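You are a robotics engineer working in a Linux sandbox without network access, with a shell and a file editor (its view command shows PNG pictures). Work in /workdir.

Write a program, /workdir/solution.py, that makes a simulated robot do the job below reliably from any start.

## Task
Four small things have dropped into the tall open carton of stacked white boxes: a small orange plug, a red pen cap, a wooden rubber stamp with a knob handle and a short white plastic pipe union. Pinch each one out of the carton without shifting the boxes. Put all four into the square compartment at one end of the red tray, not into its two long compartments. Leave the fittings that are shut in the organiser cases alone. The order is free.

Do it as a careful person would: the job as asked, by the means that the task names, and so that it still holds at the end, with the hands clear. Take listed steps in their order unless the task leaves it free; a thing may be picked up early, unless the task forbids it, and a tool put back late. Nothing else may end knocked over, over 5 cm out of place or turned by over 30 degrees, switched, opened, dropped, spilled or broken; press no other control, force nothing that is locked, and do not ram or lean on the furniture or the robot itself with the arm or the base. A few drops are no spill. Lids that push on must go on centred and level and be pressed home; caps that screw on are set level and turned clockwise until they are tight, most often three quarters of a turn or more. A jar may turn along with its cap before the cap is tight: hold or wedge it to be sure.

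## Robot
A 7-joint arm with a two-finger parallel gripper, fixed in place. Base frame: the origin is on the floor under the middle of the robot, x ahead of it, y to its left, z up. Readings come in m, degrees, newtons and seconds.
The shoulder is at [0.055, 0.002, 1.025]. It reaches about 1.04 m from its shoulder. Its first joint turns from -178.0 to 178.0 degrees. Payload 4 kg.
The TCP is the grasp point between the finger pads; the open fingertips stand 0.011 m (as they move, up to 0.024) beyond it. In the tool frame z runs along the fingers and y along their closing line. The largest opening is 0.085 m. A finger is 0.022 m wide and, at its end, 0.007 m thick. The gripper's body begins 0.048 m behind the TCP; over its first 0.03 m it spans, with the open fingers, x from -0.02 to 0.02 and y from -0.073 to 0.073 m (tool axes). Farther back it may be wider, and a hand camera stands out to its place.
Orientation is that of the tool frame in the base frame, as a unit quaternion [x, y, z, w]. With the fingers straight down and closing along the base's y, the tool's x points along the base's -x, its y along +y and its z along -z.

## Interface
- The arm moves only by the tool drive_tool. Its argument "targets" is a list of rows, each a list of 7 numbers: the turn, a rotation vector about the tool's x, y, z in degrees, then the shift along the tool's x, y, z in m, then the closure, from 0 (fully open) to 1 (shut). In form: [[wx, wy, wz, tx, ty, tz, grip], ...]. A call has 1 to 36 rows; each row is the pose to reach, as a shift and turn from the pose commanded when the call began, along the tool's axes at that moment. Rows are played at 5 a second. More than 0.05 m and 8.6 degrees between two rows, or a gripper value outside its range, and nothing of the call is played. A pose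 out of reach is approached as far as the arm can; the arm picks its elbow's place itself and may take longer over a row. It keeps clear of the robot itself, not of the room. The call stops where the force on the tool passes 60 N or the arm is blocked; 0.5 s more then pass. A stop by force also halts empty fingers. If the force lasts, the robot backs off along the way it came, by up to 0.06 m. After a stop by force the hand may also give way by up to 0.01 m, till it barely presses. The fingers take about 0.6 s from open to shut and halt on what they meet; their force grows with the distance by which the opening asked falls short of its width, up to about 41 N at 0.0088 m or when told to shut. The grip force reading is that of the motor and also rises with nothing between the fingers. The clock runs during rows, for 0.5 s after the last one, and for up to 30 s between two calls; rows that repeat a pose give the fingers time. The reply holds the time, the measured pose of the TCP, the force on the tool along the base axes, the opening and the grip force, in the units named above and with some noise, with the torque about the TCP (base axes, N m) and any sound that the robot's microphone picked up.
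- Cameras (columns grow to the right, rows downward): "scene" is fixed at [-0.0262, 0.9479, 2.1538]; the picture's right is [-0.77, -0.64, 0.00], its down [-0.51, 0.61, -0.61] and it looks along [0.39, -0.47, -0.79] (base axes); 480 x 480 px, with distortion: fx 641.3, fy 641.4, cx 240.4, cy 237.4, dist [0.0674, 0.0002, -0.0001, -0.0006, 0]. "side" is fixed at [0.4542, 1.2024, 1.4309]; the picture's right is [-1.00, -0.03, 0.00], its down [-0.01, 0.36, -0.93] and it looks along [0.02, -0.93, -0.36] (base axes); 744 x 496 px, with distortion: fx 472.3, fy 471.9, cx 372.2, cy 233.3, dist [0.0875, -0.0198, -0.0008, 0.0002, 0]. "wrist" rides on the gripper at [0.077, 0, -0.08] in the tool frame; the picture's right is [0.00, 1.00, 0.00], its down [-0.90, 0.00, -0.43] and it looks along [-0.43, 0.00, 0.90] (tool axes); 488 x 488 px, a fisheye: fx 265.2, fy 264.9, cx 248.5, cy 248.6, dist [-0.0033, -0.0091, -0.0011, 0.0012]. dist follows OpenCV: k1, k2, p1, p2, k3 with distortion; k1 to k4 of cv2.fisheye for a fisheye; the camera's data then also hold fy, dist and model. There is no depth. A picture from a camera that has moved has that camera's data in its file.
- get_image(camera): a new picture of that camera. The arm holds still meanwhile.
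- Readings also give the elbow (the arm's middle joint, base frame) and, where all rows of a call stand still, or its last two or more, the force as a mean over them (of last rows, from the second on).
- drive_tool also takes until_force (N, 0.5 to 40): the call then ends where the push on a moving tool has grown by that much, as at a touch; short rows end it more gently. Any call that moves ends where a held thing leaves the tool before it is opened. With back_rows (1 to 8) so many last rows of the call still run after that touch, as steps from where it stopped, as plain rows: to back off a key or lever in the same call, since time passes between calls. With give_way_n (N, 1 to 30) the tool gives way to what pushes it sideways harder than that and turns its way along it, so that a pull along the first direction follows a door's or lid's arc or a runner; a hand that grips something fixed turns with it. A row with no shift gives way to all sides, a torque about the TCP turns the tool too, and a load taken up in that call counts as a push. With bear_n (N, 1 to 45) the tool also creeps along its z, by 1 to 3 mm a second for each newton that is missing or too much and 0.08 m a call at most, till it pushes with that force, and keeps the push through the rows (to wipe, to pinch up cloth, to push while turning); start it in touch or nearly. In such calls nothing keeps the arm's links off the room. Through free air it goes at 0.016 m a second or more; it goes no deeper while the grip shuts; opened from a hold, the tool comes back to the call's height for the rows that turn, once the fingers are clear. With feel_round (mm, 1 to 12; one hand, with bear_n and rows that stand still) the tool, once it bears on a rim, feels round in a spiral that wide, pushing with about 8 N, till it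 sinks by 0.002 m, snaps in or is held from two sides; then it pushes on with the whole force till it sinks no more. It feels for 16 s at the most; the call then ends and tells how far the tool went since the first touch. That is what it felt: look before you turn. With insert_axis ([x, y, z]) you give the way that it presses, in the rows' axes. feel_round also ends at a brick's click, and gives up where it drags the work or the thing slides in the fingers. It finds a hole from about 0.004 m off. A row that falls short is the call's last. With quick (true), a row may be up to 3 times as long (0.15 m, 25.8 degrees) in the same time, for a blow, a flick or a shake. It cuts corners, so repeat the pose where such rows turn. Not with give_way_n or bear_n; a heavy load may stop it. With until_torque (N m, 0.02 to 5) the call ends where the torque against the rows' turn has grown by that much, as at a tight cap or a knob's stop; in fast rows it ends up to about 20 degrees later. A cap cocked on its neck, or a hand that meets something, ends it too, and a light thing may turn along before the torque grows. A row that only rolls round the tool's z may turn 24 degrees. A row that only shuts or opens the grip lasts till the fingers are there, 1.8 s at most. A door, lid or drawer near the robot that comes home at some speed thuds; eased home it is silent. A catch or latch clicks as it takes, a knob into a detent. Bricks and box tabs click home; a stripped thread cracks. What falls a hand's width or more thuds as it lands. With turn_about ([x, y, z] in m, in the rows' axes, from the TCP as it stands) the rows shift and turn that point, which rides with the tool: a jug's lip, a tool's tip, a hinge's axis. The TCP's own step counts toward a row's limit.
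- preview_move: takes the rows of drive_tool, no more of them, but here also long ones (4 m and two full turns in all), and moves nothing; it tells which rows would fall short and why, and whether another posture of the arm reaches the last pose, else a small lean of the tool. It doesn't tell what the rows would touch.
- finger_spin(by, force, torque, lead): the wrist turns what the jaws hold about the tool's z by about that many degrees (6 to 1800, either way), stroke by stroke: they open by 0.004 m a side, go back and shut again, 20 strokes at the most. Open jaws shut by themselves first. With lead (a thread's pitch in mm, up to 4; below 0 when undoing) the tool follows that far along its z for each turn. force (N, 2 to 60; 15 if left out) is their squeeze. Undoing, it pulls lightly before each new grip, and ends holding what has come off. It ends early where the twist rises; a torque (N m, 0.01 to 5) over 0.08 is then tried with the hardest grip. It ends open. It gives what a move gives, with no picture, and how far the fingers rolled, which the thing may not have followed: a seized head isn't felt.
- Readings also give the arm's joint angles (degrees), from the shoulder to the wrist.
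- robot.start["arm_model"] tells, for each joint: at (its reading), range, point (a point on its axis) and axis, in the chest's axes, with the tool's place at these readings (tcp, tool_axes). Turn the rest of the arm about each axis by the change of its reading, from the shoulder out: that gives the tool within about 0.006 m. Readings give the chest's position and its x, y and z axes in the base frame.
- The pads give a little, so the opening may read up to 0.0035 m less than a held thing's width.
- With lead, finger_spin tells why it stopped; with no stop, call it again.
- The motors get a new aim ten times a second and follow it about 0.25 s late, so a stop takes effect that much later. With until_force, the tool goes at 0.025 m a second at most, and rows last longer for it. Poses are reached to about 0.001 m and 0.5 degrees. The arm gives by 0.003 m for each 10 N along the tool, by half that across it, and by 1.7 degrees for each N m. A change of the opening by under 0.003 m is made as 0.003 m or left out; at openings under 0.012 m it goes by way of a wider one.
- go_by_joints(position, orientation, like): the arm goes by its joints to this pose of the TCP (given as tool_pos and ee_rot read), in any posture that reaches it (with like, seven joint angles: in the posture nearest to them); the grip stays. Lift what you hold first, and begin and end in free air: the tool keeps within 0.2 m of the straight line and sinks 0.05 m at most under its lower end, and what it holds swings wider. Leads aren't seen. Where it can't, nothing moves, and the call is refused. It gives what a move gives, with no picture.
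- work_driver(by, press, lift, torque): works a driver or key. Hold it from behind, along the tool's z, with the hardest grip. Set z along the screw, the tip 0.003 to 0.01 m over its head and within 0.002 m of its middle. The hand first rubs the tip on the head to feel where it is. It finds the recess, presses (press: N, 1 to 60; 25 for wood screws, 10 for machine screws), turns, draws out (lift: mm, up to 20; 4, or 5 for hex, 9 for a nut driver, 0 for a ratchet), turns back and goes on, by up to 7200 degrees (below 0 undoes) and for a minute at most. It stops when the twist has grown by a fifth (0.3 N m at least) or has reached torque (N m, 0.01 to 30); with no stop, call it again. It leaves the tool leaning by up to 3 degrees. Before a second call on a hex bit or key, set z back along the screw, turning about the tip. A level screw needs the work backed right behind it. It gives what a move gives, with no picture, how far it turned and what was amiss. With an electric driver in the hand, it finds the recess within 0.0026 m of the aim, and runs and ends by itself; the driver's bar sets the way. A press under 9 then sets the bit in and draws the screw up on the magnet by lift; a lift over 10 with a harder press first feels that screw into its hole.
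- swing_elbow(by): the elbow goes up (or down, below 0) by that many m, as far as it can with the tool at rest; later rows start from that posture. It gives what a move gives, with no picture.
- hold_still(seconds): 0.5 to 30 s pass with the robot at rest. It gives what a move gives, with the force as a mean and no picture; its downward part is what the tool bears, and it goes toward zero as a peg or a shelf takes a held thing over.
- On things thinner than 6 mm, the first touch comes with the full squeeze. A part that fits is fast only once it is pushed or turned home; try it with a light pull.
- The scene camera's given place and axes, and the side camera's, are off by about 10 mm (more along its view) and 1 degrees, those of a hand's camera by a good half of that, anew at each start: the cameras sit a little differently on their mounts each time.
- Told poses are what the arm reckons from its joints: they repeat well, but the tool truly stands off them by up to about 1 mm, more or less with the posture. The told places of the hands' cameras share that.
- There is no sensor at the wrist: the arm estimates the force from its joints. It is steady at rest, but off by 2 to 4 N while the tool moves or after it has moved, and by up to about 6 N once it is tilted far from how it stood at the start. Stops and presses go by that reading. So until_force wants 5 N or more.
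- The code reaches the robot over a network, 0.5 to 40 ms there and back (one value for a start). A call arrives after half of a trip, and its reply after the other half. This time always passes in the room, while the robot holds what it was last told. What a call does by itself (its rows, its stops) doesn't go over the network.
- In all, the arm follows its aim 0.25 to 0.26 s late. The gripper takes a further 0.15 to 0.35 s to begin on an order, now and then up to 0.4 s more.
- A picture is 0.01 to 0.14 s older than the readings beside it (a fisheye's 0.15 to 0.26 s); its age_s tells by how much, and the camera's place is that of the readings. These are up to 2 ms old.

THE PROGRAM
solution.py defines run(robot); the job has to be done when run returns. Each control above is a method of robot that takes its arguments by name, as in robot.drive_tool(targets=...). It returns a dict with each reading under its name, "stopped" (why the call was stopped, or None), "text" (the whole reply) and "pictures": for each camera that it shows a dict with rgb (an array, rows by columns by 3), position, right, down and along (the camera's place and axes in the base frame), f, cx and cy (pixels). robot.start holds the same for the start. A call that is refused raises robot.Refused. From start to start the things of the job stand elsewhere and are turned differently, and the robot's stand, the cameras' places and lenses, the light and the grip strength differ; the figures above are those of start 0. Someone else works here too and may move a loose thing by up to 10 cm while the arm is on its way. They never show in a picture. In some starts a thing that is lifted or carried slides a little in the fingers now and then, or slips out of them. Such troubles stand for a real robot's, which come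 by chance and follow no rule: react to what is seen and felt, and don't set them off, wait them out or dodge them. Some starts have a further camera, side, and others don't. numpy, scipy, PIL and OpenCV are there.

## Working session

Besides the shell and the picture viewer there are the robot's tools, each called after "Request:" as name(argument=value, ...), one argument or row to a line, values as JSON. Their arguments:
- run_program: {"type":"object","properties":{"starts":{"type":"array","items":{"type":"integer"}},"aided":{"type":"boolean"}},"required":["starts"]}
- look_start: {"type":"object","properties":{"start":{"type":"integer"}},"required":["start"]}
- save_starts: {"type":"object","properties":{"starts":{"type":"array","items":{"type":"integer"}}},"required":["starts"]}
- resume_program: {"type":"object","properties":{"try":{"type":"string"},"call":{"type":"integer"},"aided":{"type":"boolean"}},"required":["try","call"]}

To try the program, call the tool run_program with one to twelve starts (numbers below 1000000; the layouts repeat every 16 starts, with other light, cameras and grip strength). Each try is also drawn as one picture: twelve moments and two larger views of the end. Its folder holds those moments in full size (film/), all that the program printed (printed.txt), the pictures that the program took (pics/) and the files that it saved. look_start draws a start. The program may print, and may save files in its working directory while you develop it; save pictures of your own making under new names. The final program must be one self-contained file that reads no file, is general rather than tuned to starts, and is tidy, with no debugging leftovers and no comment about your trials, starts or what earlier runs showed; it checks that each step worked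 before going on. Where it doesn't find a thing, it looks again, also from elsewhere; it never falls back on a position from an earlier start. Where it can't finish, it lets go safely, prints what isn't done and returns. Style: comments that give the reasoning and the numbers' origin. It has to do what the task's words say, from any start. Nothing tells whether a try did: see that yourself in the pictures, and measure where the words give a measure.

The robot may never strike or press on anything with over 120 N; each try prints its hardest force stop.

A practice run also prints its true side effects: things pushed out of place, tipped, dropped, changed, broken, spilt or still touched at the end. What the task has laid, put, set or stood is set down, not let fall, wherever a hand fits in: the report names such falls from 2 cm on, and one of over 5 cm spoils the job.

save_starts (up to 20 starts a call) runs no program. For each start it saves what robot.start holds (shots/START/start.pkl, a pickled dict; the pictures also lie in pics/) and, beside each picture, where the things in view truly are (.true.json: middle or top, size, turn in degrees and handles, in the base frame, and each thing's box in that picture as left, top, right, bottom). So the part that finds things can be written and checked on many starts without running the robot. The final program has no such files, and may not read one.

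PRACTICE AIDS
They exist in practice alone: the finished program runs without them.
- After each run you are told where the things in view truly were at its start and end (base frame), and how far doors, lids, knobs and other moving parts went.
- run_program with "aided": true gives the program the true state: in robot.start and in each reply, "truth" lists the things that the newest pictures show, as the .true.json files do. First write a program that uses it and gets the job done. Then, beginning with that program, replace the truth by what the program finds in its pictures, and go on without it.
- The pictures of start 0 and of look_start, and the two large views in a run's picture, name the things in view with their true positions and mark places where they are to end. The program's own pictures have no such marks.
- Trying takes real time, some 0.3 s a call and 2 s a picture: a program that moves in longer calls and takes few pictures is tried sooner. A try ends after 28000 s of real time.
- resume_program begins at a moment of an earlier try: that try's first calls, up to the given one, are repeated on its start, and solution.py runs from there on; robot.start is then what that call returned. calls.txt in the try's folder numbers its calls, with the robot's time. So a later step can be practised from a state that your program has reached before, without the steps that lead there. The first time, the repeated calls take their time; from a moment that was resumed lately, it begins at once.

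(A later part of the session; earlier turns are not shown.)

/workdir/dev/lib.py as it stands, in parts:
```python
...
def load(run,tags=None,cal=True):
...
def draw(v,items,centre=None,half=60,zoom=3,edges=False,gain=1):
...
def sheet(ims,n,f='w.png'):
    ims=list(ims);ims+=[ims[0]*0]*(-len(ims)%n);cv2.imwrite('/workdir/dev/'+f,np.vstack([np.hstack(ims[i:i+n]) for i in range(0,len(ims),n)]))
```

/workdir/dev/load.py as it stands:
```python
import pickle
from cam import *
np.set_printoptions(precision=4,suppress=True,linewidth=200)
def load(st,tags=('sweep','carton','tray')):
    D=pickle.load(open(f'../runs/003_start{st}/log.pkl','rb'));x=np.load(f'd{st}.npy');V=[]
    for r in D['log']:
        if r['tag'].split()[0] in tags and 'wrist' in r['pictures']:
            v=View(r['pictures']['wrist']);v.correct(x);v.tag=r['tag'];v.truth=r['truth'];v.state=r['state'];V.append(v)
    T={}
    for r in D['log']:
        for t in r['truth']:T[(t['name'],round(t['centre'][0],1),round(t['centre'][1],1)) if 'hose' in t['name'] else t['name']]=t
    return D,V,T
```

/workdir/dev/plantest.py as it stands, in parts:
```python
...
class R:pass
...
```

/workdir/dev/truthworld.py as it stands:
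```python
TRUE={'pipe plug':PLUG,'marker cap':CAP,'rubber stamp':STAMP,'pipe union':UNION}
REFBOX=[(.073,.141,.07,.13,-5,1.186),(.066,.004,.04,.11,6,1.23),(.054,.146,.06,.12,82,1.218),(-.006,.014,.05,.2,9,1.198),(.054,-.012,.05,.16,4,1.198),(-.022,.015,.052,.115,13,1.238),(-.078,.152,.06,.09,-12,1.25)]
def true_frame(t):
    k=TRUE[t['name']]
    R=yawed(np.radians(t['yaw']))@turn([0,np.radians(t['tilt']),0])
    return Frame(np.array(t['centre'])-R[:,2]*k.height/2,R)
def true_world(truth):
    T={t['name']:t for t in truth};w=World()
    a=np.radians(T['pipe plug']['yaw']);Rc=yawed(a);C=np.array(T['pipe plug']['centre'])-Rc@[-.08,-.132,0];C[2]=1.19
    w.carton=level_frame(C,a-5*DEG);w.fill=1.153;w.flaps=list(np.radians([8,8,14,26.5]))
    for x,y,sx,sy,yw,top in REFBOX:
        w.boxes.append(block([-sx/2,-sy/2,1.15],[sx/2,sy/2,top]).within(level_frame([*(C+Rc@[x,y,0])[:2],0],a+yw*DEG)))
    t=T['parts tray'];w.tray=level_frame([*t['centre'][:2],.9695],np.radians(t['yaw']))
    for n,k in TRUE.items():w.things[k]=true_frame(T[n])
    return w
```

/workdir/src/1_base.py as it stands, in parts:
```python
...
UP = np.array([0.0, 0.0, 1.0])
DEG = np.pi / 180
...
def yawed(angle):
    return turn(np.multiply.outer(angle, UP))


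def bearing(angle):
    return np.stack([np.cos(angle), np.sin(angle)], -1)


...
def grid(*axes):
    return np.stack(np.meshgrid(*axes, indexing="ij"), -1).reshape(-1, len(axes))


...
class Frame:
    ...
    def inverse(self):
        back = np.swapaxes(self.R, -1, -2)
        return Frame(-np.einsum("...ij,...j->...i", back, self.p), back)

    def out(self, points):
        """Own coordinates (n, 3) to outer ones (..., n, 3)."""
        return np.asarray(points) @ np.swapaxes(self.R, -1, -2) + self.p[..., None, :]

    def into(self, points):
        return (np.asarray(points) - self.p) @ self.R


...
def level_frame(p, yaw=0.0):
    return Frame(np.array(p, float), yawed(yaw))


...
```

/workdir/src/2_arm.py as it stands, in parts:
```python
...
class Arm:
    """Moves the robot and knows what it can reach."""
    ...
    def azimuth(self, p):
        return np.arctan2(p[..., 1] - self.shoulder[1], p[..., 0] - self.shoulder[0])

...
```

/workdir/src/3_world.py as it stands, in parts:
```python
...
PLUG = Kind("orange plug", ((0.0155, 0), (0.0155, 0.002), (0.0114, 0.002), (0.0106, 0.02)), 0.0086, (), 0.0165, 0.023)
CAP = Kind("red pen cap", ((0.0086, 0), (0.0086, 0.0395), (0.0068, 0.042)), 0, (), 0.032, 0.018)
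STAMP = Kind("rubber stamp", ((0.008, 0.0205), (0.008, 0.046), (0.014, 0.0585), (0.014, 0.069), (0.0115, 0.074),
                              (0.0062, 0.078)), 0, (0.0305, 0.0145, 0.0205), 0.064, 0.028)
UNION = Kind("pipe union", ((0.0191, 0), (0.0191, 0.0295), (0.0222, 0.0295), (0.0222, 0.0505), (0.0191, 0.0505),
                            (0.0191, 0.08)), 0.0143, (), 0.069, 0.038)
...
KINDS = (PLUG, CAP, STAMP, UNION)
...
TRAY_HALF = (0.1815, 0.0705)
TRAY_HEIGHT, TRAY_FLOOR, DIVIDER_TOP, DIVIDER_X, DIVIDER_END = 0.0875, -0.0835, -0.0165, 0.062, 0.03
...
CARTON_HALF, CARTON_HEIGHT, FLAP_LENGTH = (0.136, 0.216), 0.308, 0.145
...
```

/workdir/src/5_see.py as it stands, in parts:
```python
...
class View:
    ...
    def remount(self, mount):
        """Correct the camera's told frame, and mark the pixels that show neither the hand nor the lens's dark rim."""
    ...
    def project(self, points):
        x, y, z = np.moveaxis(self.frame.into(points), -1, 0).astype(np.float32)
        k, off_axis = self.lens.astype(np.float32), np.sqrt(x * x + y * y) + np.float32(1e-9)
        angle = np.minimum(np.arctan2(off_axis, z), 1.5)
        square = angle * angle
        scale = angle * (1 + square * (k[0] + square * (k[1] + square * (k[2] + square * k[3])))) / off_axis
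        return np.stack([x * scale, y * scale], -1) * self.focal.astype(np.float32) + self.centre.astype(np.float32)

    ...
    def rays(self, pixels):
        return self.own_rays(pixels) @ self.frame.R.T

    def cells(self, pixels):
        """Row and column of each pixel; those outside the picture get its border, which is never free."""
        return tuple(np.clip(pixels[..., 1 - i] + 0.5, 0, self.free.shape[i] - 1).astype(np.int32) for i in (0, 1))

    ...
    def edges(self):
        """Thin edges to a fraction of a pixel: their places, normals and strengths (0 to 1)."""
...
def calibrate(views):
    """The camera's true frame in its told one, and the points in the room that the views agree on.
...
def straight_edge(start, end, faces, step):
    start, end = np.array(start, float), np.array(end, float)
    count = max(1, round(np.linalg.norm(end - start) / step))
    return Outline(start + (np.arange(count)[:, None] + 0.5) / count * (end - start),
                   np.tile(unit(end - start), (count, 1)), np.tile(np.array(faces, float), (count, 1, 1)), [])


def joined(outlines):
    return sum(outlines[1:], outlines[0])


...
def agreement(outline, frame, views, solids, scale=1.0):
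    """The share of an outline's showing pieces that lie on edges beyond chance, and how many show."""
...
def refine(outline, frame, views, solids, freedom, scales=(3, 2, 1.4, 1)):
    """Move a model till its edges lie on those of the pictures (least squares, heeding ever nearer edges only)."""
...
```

View /workdir/start0/pics/000_scene.png

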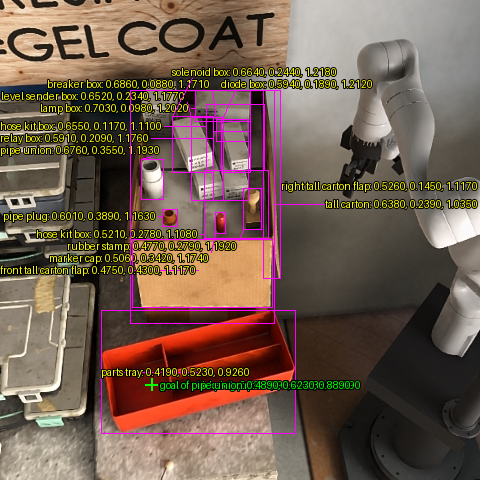

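```bash
cd /workdir/dev && cat sheet.py edges.py && ls ../runs ../runs/003_start0 ../shots/0 ../shots/0/* && cat ../start0/pics/000_scene.true.json 2>/dev/null | head -50; python -c "
from lib import *
D,V=load('003_start0')
print([v.tag for v in V])
vs=[v for v in V if v.tag.split()[0] in ('sweep','carton','tray')]
sheet([draw(v,[],half=244,zoom=1)[::1,::1] for v in vs[:15]],5)
im=cv2.imread('w.png');cv2.imwrite('w.png',cv2.resize(im,None,fx=.75,fy=.75,interpolation=cv2.INTER_AREA))
"
```

```text
import sys,pickle,cv2,numpy as np
D=pickle.load(open(f'../runs/{sys.argv[1]}/log.pkl','rb'));tags=sys.argv[2].split(',');out=[]
for i,r in enumerate(D['log']):
    if 'wrist' in r['pictures'] and any(t in r['tag'] for t in tags):
        im=r['pictures']['wrist']['rgb'][110:430,90:410,::-1].copy();cv2.putText(im,f"{i} {r['tag']}",(3,14),0,.45,(0,255,0),1);out.append(im)
n=5;out+=[out[0]*0]*(-len(out)%n)
cv2.imwrite('w.png',np.vstack([np.hstack(out[i:i+n]) for i in range(0,len(out),n)]))
import sys,time
from load import *
from sweep import handmask
from scipy import ndimage as ni
def edge_field(v,mask,sig=.8):
    g=np.log(cv2.GaussianBlur(v.rgb.astype(np.float32),(0,0),1.0)+20)
    gx=cv2.Sobel(g,-1,1,0)/8;gy=cv2.Sobel(g,-1,0,1)/8
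    l=lambda a:a.mean(2)
    gx,gy=l(gx),l(gy);mag=np.hypot(gx,gy)
    noise=np.percentile(mag[mask>0],25)
    e=cv2.Canny((gx*2e4).astype(np.int16),(gy*2e4).astype(np.int16),2e4*noise*1.5,2e4*noise*3,L2gradient=True)>0
    e&=mask>0
    y,x=np.nonzero(e);n=np.c_[gx[e],gy[e]]/mag[e][:,None];u=np.c_[x,y].astype(np.float32)
    a,b=[ni.map_coordinates(mag,(u+s*n)[:,::-1].T,order=1) for s in(-1,1)]
    u=u+n*np.clip((a-b)/(2*(a+b-2*mag[e])-1e-9),-.6,.6)[:,None]
    N=np.cross(v.rays(u),v.rays(u+n[:,::-1]*[1,-1]));ph=2*np.arctan2(N[:,0],-N[:,1])
    idx=np.zeros(e.shape,int);idx[e]=np.arange(len(u))
    iy,ix=ni.distance_transform_edt(~e,return_indices=True)[1];near=idx[iy,ix]
    S=2;near=np.repeat(np.repeat(near,S,0),S,1);yy,xx=(np.indices(near.shape)+.5)/S-.5
    dx,dy=xx-u[near,0],yy-u[near,1];d=dx*n[near,0]+dy*n[near,1];t=dx*n[near,1]-dy*n[near,0]
    m=np.exp(-d*d/(2*sig*sig)-t*t/8)
    return np.dstack([m*np.cos(ph)[near],m*np.sin(ph)[near],cv2.resize(mask,None,fx=S,fy=S)/255]).astype(np.float32),noise
def vol(V,F,C,Rc,xs,ys,zs):
    X,Y=np.meshgrid(xs,ys);base=(np.dstack([X,Y,0*X])@Rc.T+[C[0],C[1],0]).astype(np.float32)
    out=np.zeros((len(zs),)+X.shape,np.float32);ang=out.copy()
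    for k,z in enumerate(zs):
        s=0
        for v,f in zip(V,F):
            u=v.project(base[::4,::4]+np.float32([0,0,z])).astype(np.float32)*2+.5
            u=cv2.warpAffine(u,np.float32([[4,0,0],[0,4,0]]),X.shape[::-1],borderMode=cv2.BORDER_REPLICATE)
            s=s+cv2.remap(f,u,None,cv2.INTER_LINEAR)
        out[k]=np.hypot(s[...,0],s[...,1])/(np.maximum(s[...,2],3)+1.5);ang[k]=np.arctan2(s[...,1],s[...,0])/2
    return out,ang
if __name__=='__main__':
  out=[]
  for st in (0,3,5,6,9,10):
    D,V,T=load(st);m,hi,sd=handmask(V)
    m[(cv2.dilate(((sd<.45*np.median(sd))&(hi<np.median(hi)*.75)).astype(np.uint8),np.ones((9,9)))>0)&(np.arange(488)[:,None]>260)]=0
    t=time.time();h=.001;xs=np.arange(-.17,.17,h);ys=np.arange(-.24,.24,h);zs=np.arange(1.13,1.28,.0015)
    V=[v for v in V if v.tag=='carton' or v.tag=='sweep' and len(sys.argv)>2];F=[edge_field(v,m) for v in V];print(F[0][1])
    c,ang=vol(V,[f[0] for f in F],D['C'],D['Rc'],xs,ys,zs)
    ok=(c>float(sys.argv[1]))&(c>=ni.maximum_filter1d(c,7,axis=0))
    lab,n=ni.label(ok,np.ones((3,3,3)));keep=np.zeros(n+1,bool)
    for i,s in enumerate(ni.find_objects(lab)):keep[i+1]=np.hypot(s[1].stop-s[1].start,s[2].stop-s[2].start)*h>.014
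    ok=keep[lab];H=np.where(ok,zs[:,None,None],0).max(0);print(time.time()-t)
    im=cv2.applyColorMap(np.clip((H-1.13)/.15*255,0,255).astype(np.uint8),cv2.COLORMAP_TURBO);im[H==0]=0;im=cv2.resize(im,None,fx=1.4,fy=1.4,interpolation=cv2.INTER_NEAREST)
    out.append(im)
  cv2.imwrite('w.png',np.vstack([np.hstack(out[:3]),np.hstack(out[3:])]))
../shots/0/start.pkl

../runs:
002_start0
003_start0
003_start10
003_start3
003_start5
003_start6
003_start9
004_start0
004_start3
005_start1
005_start2
005_start4
005_start5
005_start6
005_start7
005_start8
005_start9

../runs/003_start0:
calls.txt
film
film.png
log.pkl
pics
printed.txt
solution.py

../shots/0:
pics
start.pkl

../shots/0/pics:
000_scene.json
000_scene.png
000_scene.true.json
000_side.json
000_side.png
000_side.true.json
000_wrist.json
000_wrist.png
000_wrist.true.json
['sweep', 'sweep', 'sweep', 'sweep', 'sweep', 'carton', 'carton', 'carton', 'carton', 'carton', 'carton', 'carton', 'carton', 'carton', 'tray', 'tray', 'tray', 'side marker cap', 'side pipe plug', 'side rubber stamp', 'grip', 'grip', 'grip', 'grip', 'grip']
```

View /workdir/dev/w.png

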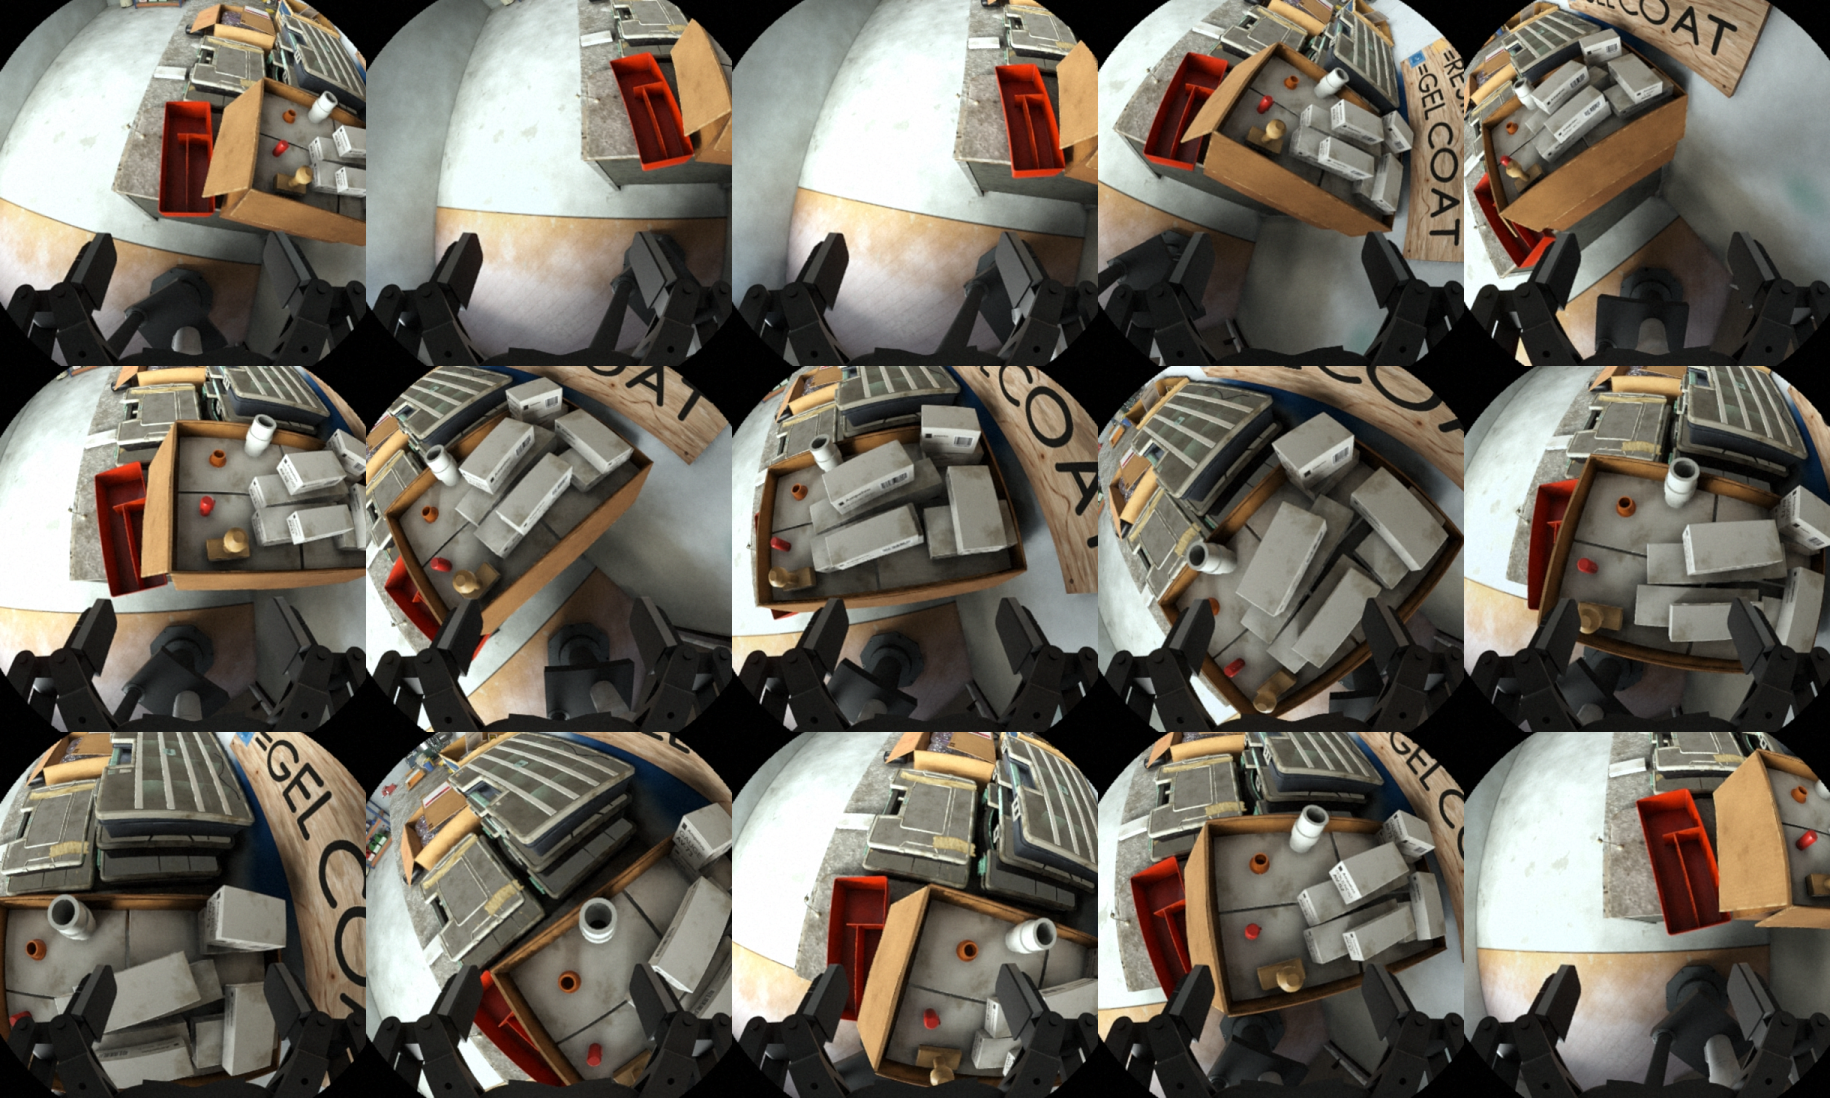

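```bash
cd /workdir/dev && python -c "
from lib import *
ims=[]
for s in range(16):
    S=pickle.load(open(f'../shots/{s}/start.pkl','rb'));im=S['pictures']['scene']['rgb'][...,::-1].copy()
    im=cv2.resize(im,(360,360),interpolation=cv2.INTER_AREA);cv2.putText(im,str(s),(3,20),0,.7,(0,255,0),2);ims.append(im)
    T=json.load(open(f'../shots/{s}/pics/000_scene.true.json'))
    if s==0: print(type(T), (list(T.keys()) if isinstance(T,dict) else ''))
    T=T if isinstance(T,list) else T[list(T.keys())[0]]
    try:
        w=true_world(T);c=w.carton;a=Arm(type('R',(),dict(start=S)))
        print(s,'carton',c.p[:2],round(np.degrees(np.arctan2(c.R[1,0],c.R[0,0]))),'tray in carton',c.into(w.tray.p)[:2],round(np.degrees(np.arctan2(*(c.R.T@w.tray.R)[1::-1,0]))),'az',round(np.degrees(a.azimuth(c.p))),round(np.degrees(a.azimuth(w.tray.p))),'sh',a.shoulder,c.into(a.shoulder)[:2], 'tool',S['tool_pos'], list(S['pictures']), [c.into(w.things[k].p)[:2].round(3).tolist() for k in KINDS])
    except Exception as e: print(s,repr(e))
sheet(ims,4)
"
```

```text
<class 'dict'> ['time_s', 'things']
0 TypeError("'float' object is not iterable")
1 TypeError("'float' object is not iterable")
2 TypeError("'float' object is not iterable")
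3 TypeError("'float' object is not iterable")
4 TypeError("'float' object is not iterable")
5 TypeError("'float' object is not iterable")
6 TypeError("'float' object is not iterable")
7 TypeError("'float' object is not iterable")
8 TypeError("'float' object is not iterable")
9 TypeError("'float' object is not iterable")
10 TypeError("'float' object is not iterable")
11 TypeError("'float' object is not iterable")
12 TypeError("'float' object is not iterable")
13 TypeError("'float' object is not iterable")
14 TypeError("'float' object is not iterable")
15 TypeError("'float' object is not iterable")
```

View /workdir/dev/w.png

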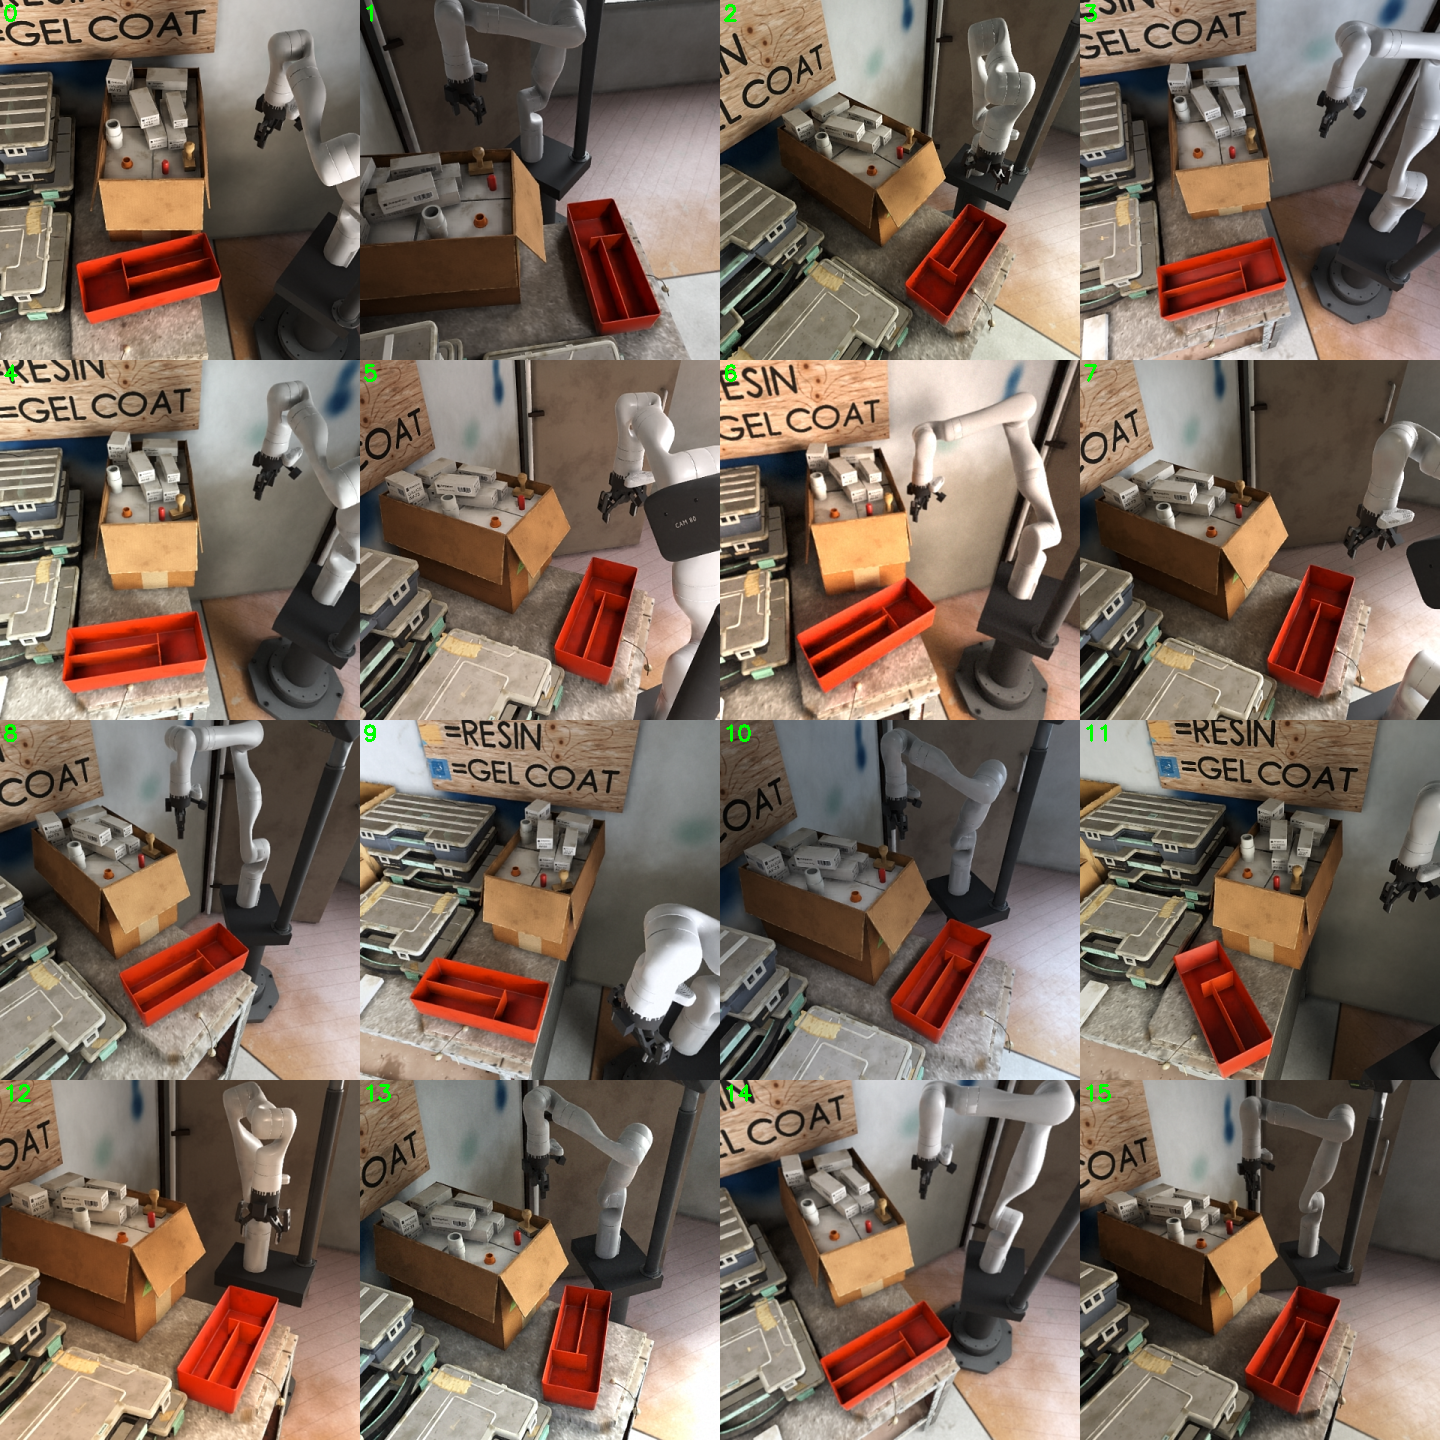

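```bash
cd /workdir/dev && cat plantest.py && python -c "
from lib import *
for s in range(16):
    S=pickle.load(open(f'../shots/{s}/start.pkl','rb'))
    T=json.load(open(f'../shots/{s}/pics/000_scene.true.json'))['things']
    w=true_world(T);c=w.carton;a=Arm(type('R',(),dict(start=S)))
    print(s,'tray in carton',c.into(w.tray.p)[:2].round(2),round(np.degrees(np.arctan2(*(c.R.T@w.tray.R)[1::-1,0]))),'az',round(np.degrees(a.azimuth(c.p))),round(np.degrees(a.azimuth(w.tray.p))),'sh',a.shoulder[2].round(3),c.into(a.shoulder)[:2].round(2), 'tool',c.into(np.array(S['tool_pos'])).round(2), len(S['pictures']), [c.into(w.things[k].p)[:2].round(3).tolist() for k in KINDS] if s<2 else '')
print([(t['name'],t.get('size')) for t in T])
"
```

```text
import sys,pickle,json,time,glob,os
os.environ['OMP_NUM_THREADS']=os.environ['OPENBLAS_NUM_THREADS']='1'
for f in ['../src/1_base.py','../src/2_arm.py','../src/3_world.py','../src/4_plan.py','truthworld.py']: exec(compile(open(f).read(),f,'exec'))
np.set_printoptions(precision=3,suppress=True,linewidth=200)
class R:pass
order=[KINDS[int(c)] for c in sys.argv[1]]
for s in map(int,sys.argv[2:]):
    r=R();r.start=pickle.load(open(f'../shots/{s}/start.pkl','rb'));arm=Arm(r)
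    w=true_world([t for f in glob.glob(f'../shots/{s}/pics/*.true.json') for t in json.load(open(f))['things']]);pl=Planner(arm,w)
    out=f'{s:2d}';t=time.time()
    for n,k in enumerate(order):
        try:
            g,res=pl.pick(k,order[n+1:]);load=pl.load_of(k,g);p=pl.set_down(load,res)
            w.things[k]=p.tool@load.held;L=lambda m:'%d/%d/%.1f'%(round(np.linalg.norm(arm.lean_and_twist(m.tool)[0])/DEG),round(wrap(arm.lean_and_twist(m.tool)[1]-arm.azimuth(m.tool.p))/DEG),float(m.room)*1000)
            out+=f' | {k.name[-4:]} {L(g):>11} {L(p):>12} {w.in_square(k):d}'
        except Trouble as e:out+=f' | {e}'
    print(out,'%.0fs'%(time.time()-t),flush=True)
0 tray in carton [-0.01 -0.36] -165 az 22 56 sh 1.025 [ 0.6  -0.19] tool [ 0.34 -0.01 -0.06] 3 [[-0.068, -0.138], [0.035, -0.164], [0.098, -0.134], [-0.104, -0.064]]
1 tray in carton [-0.05 -0.46] 5 az 15 55 sh 1.025 [ 0.61 -0.29] tool [ 0.37 -0.08 -0.06] 3 [[-0.068, -0.138], [0.035, -0.164], [0.097, -0.135], [-0.095, -0.049]]
2 tray in carton [-0.03 -0.45] -179 az -29 16 sh 1.025 [ 0.53 -0.24] tool [ 0.13 -0.41 -0.06] 3 
3 tray in carton [-0.05 -0.46] 5 az 15 55 sh 1.025 [ 0.61 -0.29] tool [ 0.38 -0.07 -0.06] 3 
4 tray in carton [-0.05 -0.46] 5 az 24 62 sh 1.025 [ 0.65 -0.18] tool [ 0.38 -0.01 -0.06] 3 
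5 tray in carton [-0.05 -0.46] 5 az 26 13 sh 1.025 [-0.18 -0.71] tool [ 0.16 -0.43 -0.06] 3 
6 tray in carton [-0.02 -0.41] 22 az 18 55 sh 1.025 [ 0.6  -0.24] tool [ 0.26  0.04 -0.21] 3 
7 tray in carton [-0.05 -0.46] 5 az 31 26 sh 1.025 [-0.12 -0.75] tool [ 0.1  -0.53 -0.06] 3 
8 tray in carton [-0.02 -0.42] -9 az 16 58 sh 1.025 [ 0.55 -0.24] tool [ 0.31 -0.04 -0.06] 3 
9 tray in carton [-0.05 -0.46] 5 az -77 -33 sh 1.025 [ 0.55 -0.28] tool [ 0.36 -0.52 -0.06] 3 
10 tray in carton [-0.03 -0.4 ] -5 az 18 55 sh 1.025 [ 0.6  -0.24] tool [ 0.36 -0.04 -0.06] 3 
11 tray in carton [-0.04 -0.44] 139 az 15 53 sh 1.025 [ 0.61 -0.29] tool [ 0.37 -0.08 -0.06] 3 
12 tray in carton [-0.05 -0.46] 5 az -31 10 sh 1.025 [ 0.59 -0.28] tool [ 0.17 -0.43 -0.06] 3 
13 tray in carton [-0.03 -0.41] -162 az 18 55 sh 1.025 [ 0.6  -0.24] tool [ 0.35 -0.05 -0.06] 3 
14 tray in carton [-0.05 -0.46] 5 az 16 60 sh 1.025 [ 0.55 -0.24] tool [ 0.31 -0.05 -0.06] 3 
15 tray in carton [-0.05 -0.46] 5 az 24 62 sh 1.025 [ 0.65 -0.18] tool [ 0.38 -0.02 -0.06] 3 
[('pipe plug', [0.032, 0.03, 0.02]), ('parts tray', [0.37, 0.148, 0.088]), ('rubber stamp', [0.062, 0.03, 0.078]), ('marker cap', [0.018, 0.02, 0.042]), ('pipe union', [0.044, 0.044, 0.08]), ('right tall carton flap', None), ('diode box', [0.04, 0.11, 0.032]), ('hose kit box', [0.126, 0.205, 0.089]), ('relay box', [0.05, 0.16, 0.04]), ('hose kit box', [0.126, 0.205, 0.092]), ('lamp box', [0.06, 0.12, 0.032]), ('level sender box', [0.05, 0.2, 0.042]), ('tall carton', [0.309, 0.456, 0.306]), ('solenoid box', [0.052, 0.115, 0.04]), ('front tall carton flap', None)]
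```

```bash
cd /workdir && cat > src/6_find.py <<'EOF'


# -------------------------------------------------------------------------------------------- finding the models

# Ranges of hue and saturation, wide enough for the cameras' colour casts and for the tray's red glow.
RED, CARDBOARD = (-10, 16, 0.5, 1), (14, 48, 0.25, 1)
COLOURS = {PLUG: (5, 32, 0.55, 1), CAP: (-12, 12, 0.5, 1), STAMP: (14, 46, 0.3, 0.85), UNION: (-180, 180, 0, 0.55)}


def coloured(hsv, colour):
    return ((hsv[..., 0] >= colour[0]) & (hsv[..., 0] <= colour[1])
            & (hsv[..., 1] >= colour[2]) & (hsv[..., 1] <= colour[3]))


def largest_red_patch(rgb):
    """Its middle pixel and its area."""
    hsv = cv2.cvtColor(cv2.GaussianBlur(rgb.astype(np.float32), (0, 0), 1.5), cv2.COLOR_RGB2HSV)
    hsv[..., 0] = (hsv[..., 0] + 180) % 360 - 180
    _, _, stats, middles = cv2.connectedComponentsWithStats((coloured(hsv, RED) & (hsv[..., 2] > 25)).astype(np.uint8))
    areas = np.append(0, stats[1:, cv2.CC_STAT_AREA])
    return middles[areas.argmax()], areas.max()


class LevelEdges:
    """Votes of several views for level edges in the room. Only at an edge's true height do they fall together.

    A vote is a complex number with twice the edge's bearing as its angle, so that chance crossings cancel.
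    """

    def __init__(self, views, blur, colour=None):
        self.views, self.fields = views, []
        for view in views:
            places, normals, strengths = view.edges
            keep = view.free
            if colour:
                keep = keep * cv2.dilate(coloured(view.hsv, colour).astype(np.uint8), np.ones((5, 5)))
            plane = np.cross(view.rays(places), view.rays(places + normals[:, ::-1] * [1, -1]))
            votes = (strengths * keep[view.cells(places)])[:, None] * bearing(2 * np.arctan2(plane[:, 0], -plane[:, 1]))
            # The field has twice the picture's size, and is scaled so that a clean edge peaks at 1.
            field = np.zeros((*np.multiply(keep.shape, 2), 2), np.float32)
            np.add.at(field, tuple(np.clip(2 * places + 1, 0, len(field) - 1).astype(int).T[::-1]), votes)
            field = cv2.GaussianBlur(field, (0, 0), 2 * blur) * np.float32(10 * blur)
            field /= np.maximum(np.linalg.norm(field, axis=2, keepdims=True), 1)
            self.fields.append(np.dstack([field, cv2.resize(view.free.astype(np.float32), None, fx=2, fy=2)]))

    def at(self, origin, shape, step):
        """The mean vote on a grid (rows along y, columns along x) that begins at a level frame's origin."""
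        # Every fourth point is projected; in between, the projection is as good as straight.
        rows, columns = (np.arange(0, n + 3, 4) * step for n in shape)
        coarse = origin.out(grid(rows, columns, [0])[:, [1, 0, 2]]).reshape(len(rows), len(columns), 3)
        total = 0
        for view, field in zip(self.views, self.fields):
            pixels = cv2.warpAffine(2 * view.project(coarse) + 0.5, np.eye(2, 3) * 4, shape[::-1])
            total = total + cv2.remap(field, pixels, None, cv2.INTER_LINEAR)
        # One view more than there are keeps a place that few views show from looking sure.
        votes = (total[..., 0] + 1j * total[..., 1]) / (np.maximum(total[..., 2], min(3, len(self.views))) + 1)
        return votes * np.complex64(complex(*origin.R[0, :2]) ** 2)


def find_rectangles(edges, half, middles, reach):
    """Level rectangles of a known size within reach of any of the middles, best first, on a grid of 4 mm by 2 degrees."""
    step, yaws = 0.004, np.arange(0, np.pi, 2 * DEG)
    size = fft.next_fast_len(int(2 * (reach + np.hypot(*half)) / step))
    rim, stencils, found = rim_outline(half, step / 2), np.zeros((len(yaws), size, size), np.complex64), []
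    for stencil, axes in zip(stencils, yawed(yaws)):
        (x, y, _), tangents = np.round(rim.points @ axes.T / step).astype(int).T, rim.tangents @ axes.T
        np.add.at(stencil, (y, x), (tangents[:, 0] + 1j * tangents[:, 1]) ** 2 / len(x))
    stencils = fft.fft2(stencils).conj()
    for middle in middles:
        corner = level_frame(middle - np.array([size, size, 0]) * step / 2)
        scores = fft.ifft2(stencils * fft.fft2(edges.at(corner, (size, size), step))).real
        best = scores.max(0)
        for row, column in np.argwhere((best == ndimage.maximum_filter(best, 7)) & (best > 0.7 * best.max())):
            found.append((best[row, column], corner @ level_frame([column * step, row * step, 0],
                                                                  yaws[scores[:, row, column].argmax()])))
    return [frame for score, frame in sorted(found, key=lambda item: -item[0])]


def level_edge(start, end, step):
    """An edge that shows from anywhere above it."""
    return straight_edge(start, end, [UP, -UP], step)


def rim_outline(half, step):
    corners = np.array([[1, 1, 0], [-1, 1, 0], [-1, -1, 0], [1, -1, 0]]) * [*half, 0]
    return joined([level_edge(a, b, step) for a, b in zip(corners, np.roll(corners, 1, 0))])


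# Each divider's top shows as two edges, 6 mm apart.
DIVIDER_OUTLINE = joined(
    [level_edge([DIVIDER_X + s, -TRAY_HALF[1], DIVIDER_TOP], [DIVIDER_X + s, DIVIDER_END, DIVIDER_TOP], 0.004)
     for s in (-0.0035, 0.0027)]
    + [level_edge([-TRAY_HALF[0], y, DIVIDER_TOP], [DIVIDER_X, y, DIVIDER_TOP], 0.008) for y in (-0.0045, 0.002)])
TRAY_RIM, CARTON_RIM = (0.183, 0.073), (0.1355, 0.215)
TRAY_OUTLINE, CARTON_OUTLINE = rim_outline(TRAY_RIM, 0.004) + DIVIDER_OUTLINE, rim_outline(CARTON_RIM, 0.004)


def best_fit(outline, frames, views, solids, freedom):
    """Refine each of the frames; returns the one that then agrees best, and how well."""
    frames = [refine(outline, frame, views, solids, freedom) for frame in frames]
    return max(((frame, agreement(outline, frame, views, solids)[0]) for frame in frames),
               key=lambda item: item[1], default=(None, 0))


def find_tray(views, heights, solids=()):
    """The rim is sought along the line of sight to the largest red patch; the dividers tell its ends apart."""
    view, (pixel, _) = max(((view, largest_red_patch(view.rgb)) for view in views), key=lambda item: item[1][1])
    ray = view.rays(pixel)
    middles = view.frame.p + ((heights - view.frame.p[2]) / min(ray[2], -0.3))[:, None] * np.append(ray[:2], min(ray[2], -0.3))
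    rims = find_rectangles(LevelEdges(views, 1.6, RED), TRAY_RIM, middles, 0.15)[:3]
    return best_fit(TRAY_OUTLINE, [rim @ level_frame([0, 0, 0], yaw) for rim in rims for yaw in (0, np.pi)],
                    views, solids, UPRIGHT if len(heights) > 1 else ON_FLOOR)


def find_carton(views, tray):
    """It stands on the same bench as the tray, which gives the height of its rim."""
    middle = tray.p + (CARTON_HEIGHT - TRAY_HEIGHT) * UP
    rims = find_rectangles(LevelEdges(views, 1.8, CARDBOARD), CARTON_RIM, [middle], 0.7)[:6]
    return best_fit(CARTON_OUTLINE, rims, views, [], ON_FLOOR)
EOF
sed -i 's/^from scipy import ndimage/from scipy import fft, ndimage/' src/1_base.py
cat > dev/t1.py <<'EOF'
from lib import *
ims=[]
for s in (0,3,5,6,9,10):
    D,V=load(f'003_start{s}',['sweep'],cal=False);T=json.load(open(f'../shots/{s}/pics/000_scene.true.json'))['things'];w=true_world(T)
    t=time.time();m,P=calibrate(V)
    for v in V:v.remount(m)
    t1=time.time();tray,a=find_tray(V,np.arange(.75,1.15,.005));t2=time.time();c,b=find_carton(V,tray)
    e=w.tray.inverse@tray;f=w.carton.inverse@c;yw=lambda f:round(np.degrees(np.arctan2(f.R[1,0],f.R[0,0])),1)
    print(s,e.p,yw(e),round(a,2),f.p,yw(f),round(b,2),len(P),'%.1f %.1f %.1f'%(t1-t,t2-t1,time.time()-t2))
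    rims=find_rectangles(LevelEdges(V,1.8,CARDBOARD),CARTON_RIM,[c.p*[0,0,1]+tray.p*[1,1,0]],.7)
    print('   ',[(np.linalg.norm((r.p-c.p)).round(3),round(best_fit(CARTON_OUTLINE,[r],V,[],ON_FLOOR)[1],2)) for r in rims[:6]], round(best_fit(TRAY_OUTLINE,[tray@level_frame([0,0,0],np.pi)],V,[],UPRIGHT)[1],2))
    ims+=[draw(v,[(tray.out(TRAY_OUTLINE.points),(0,255,0)),(c.out(CARTON_OUTLINE.points),(255,0,0))],half=244,zoom=1) for v in (V[0],V[3])]
sheet(ims,4)
EOF
cd dev && python t1.py 2>&1 | sed 's/np.float[0-9]*//g'
```

```text
0 [ 0.0321  0.0011 -0.0502] -0.1 0.33 [-0.0386 -0.0012 -0.0502] -179.9 0.24 9 0.3 4.0 1.1
    [((0.002), (0.24)), ((0.114), (0.21))] 0.27
3 [-0.0091  0.0007 -0.012 ] -0.1 0.57 [-0.0102  0.0032 -0.012 ] 179.8 0.32 8 0.3 3.9 1.1
    [((0.003), (0.32))] 0.43
5 [ 0.0048  0.007  -0.0045] -0.1 0.51 [ 0.0061  0.0006 -0.0045] 179.8 0.37 0 0.3 3.9 1.2
    [((0.002), (0.37)), ((0.092), (0.27))] 0.35
6 [-0.0039  0.0006 -0.007 ] -0.3 0.65 [-0.0044  0.004  -0.007 ] 179.9 0.33 18 0.3 3.8 1.0
    [((0.0), (0.33))] 0.49
9 [0.0012 0.0045 0.0029] -0.2 0.62 [0.0051 0.0045 0.0029] -0.3 0.35 0 0.3 3.7 1.2
    [((0.002), (0.35)), ((0.04), (0.2))] 0.48
10 [0.0084 0.0023 0.004 ] -0.1 0.62 [ 0.008  -0.0061  0.004 ] -179.9 0.36 4 0.3 4.1 1.1
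    [((0.001), (0.36))] 0.46
```

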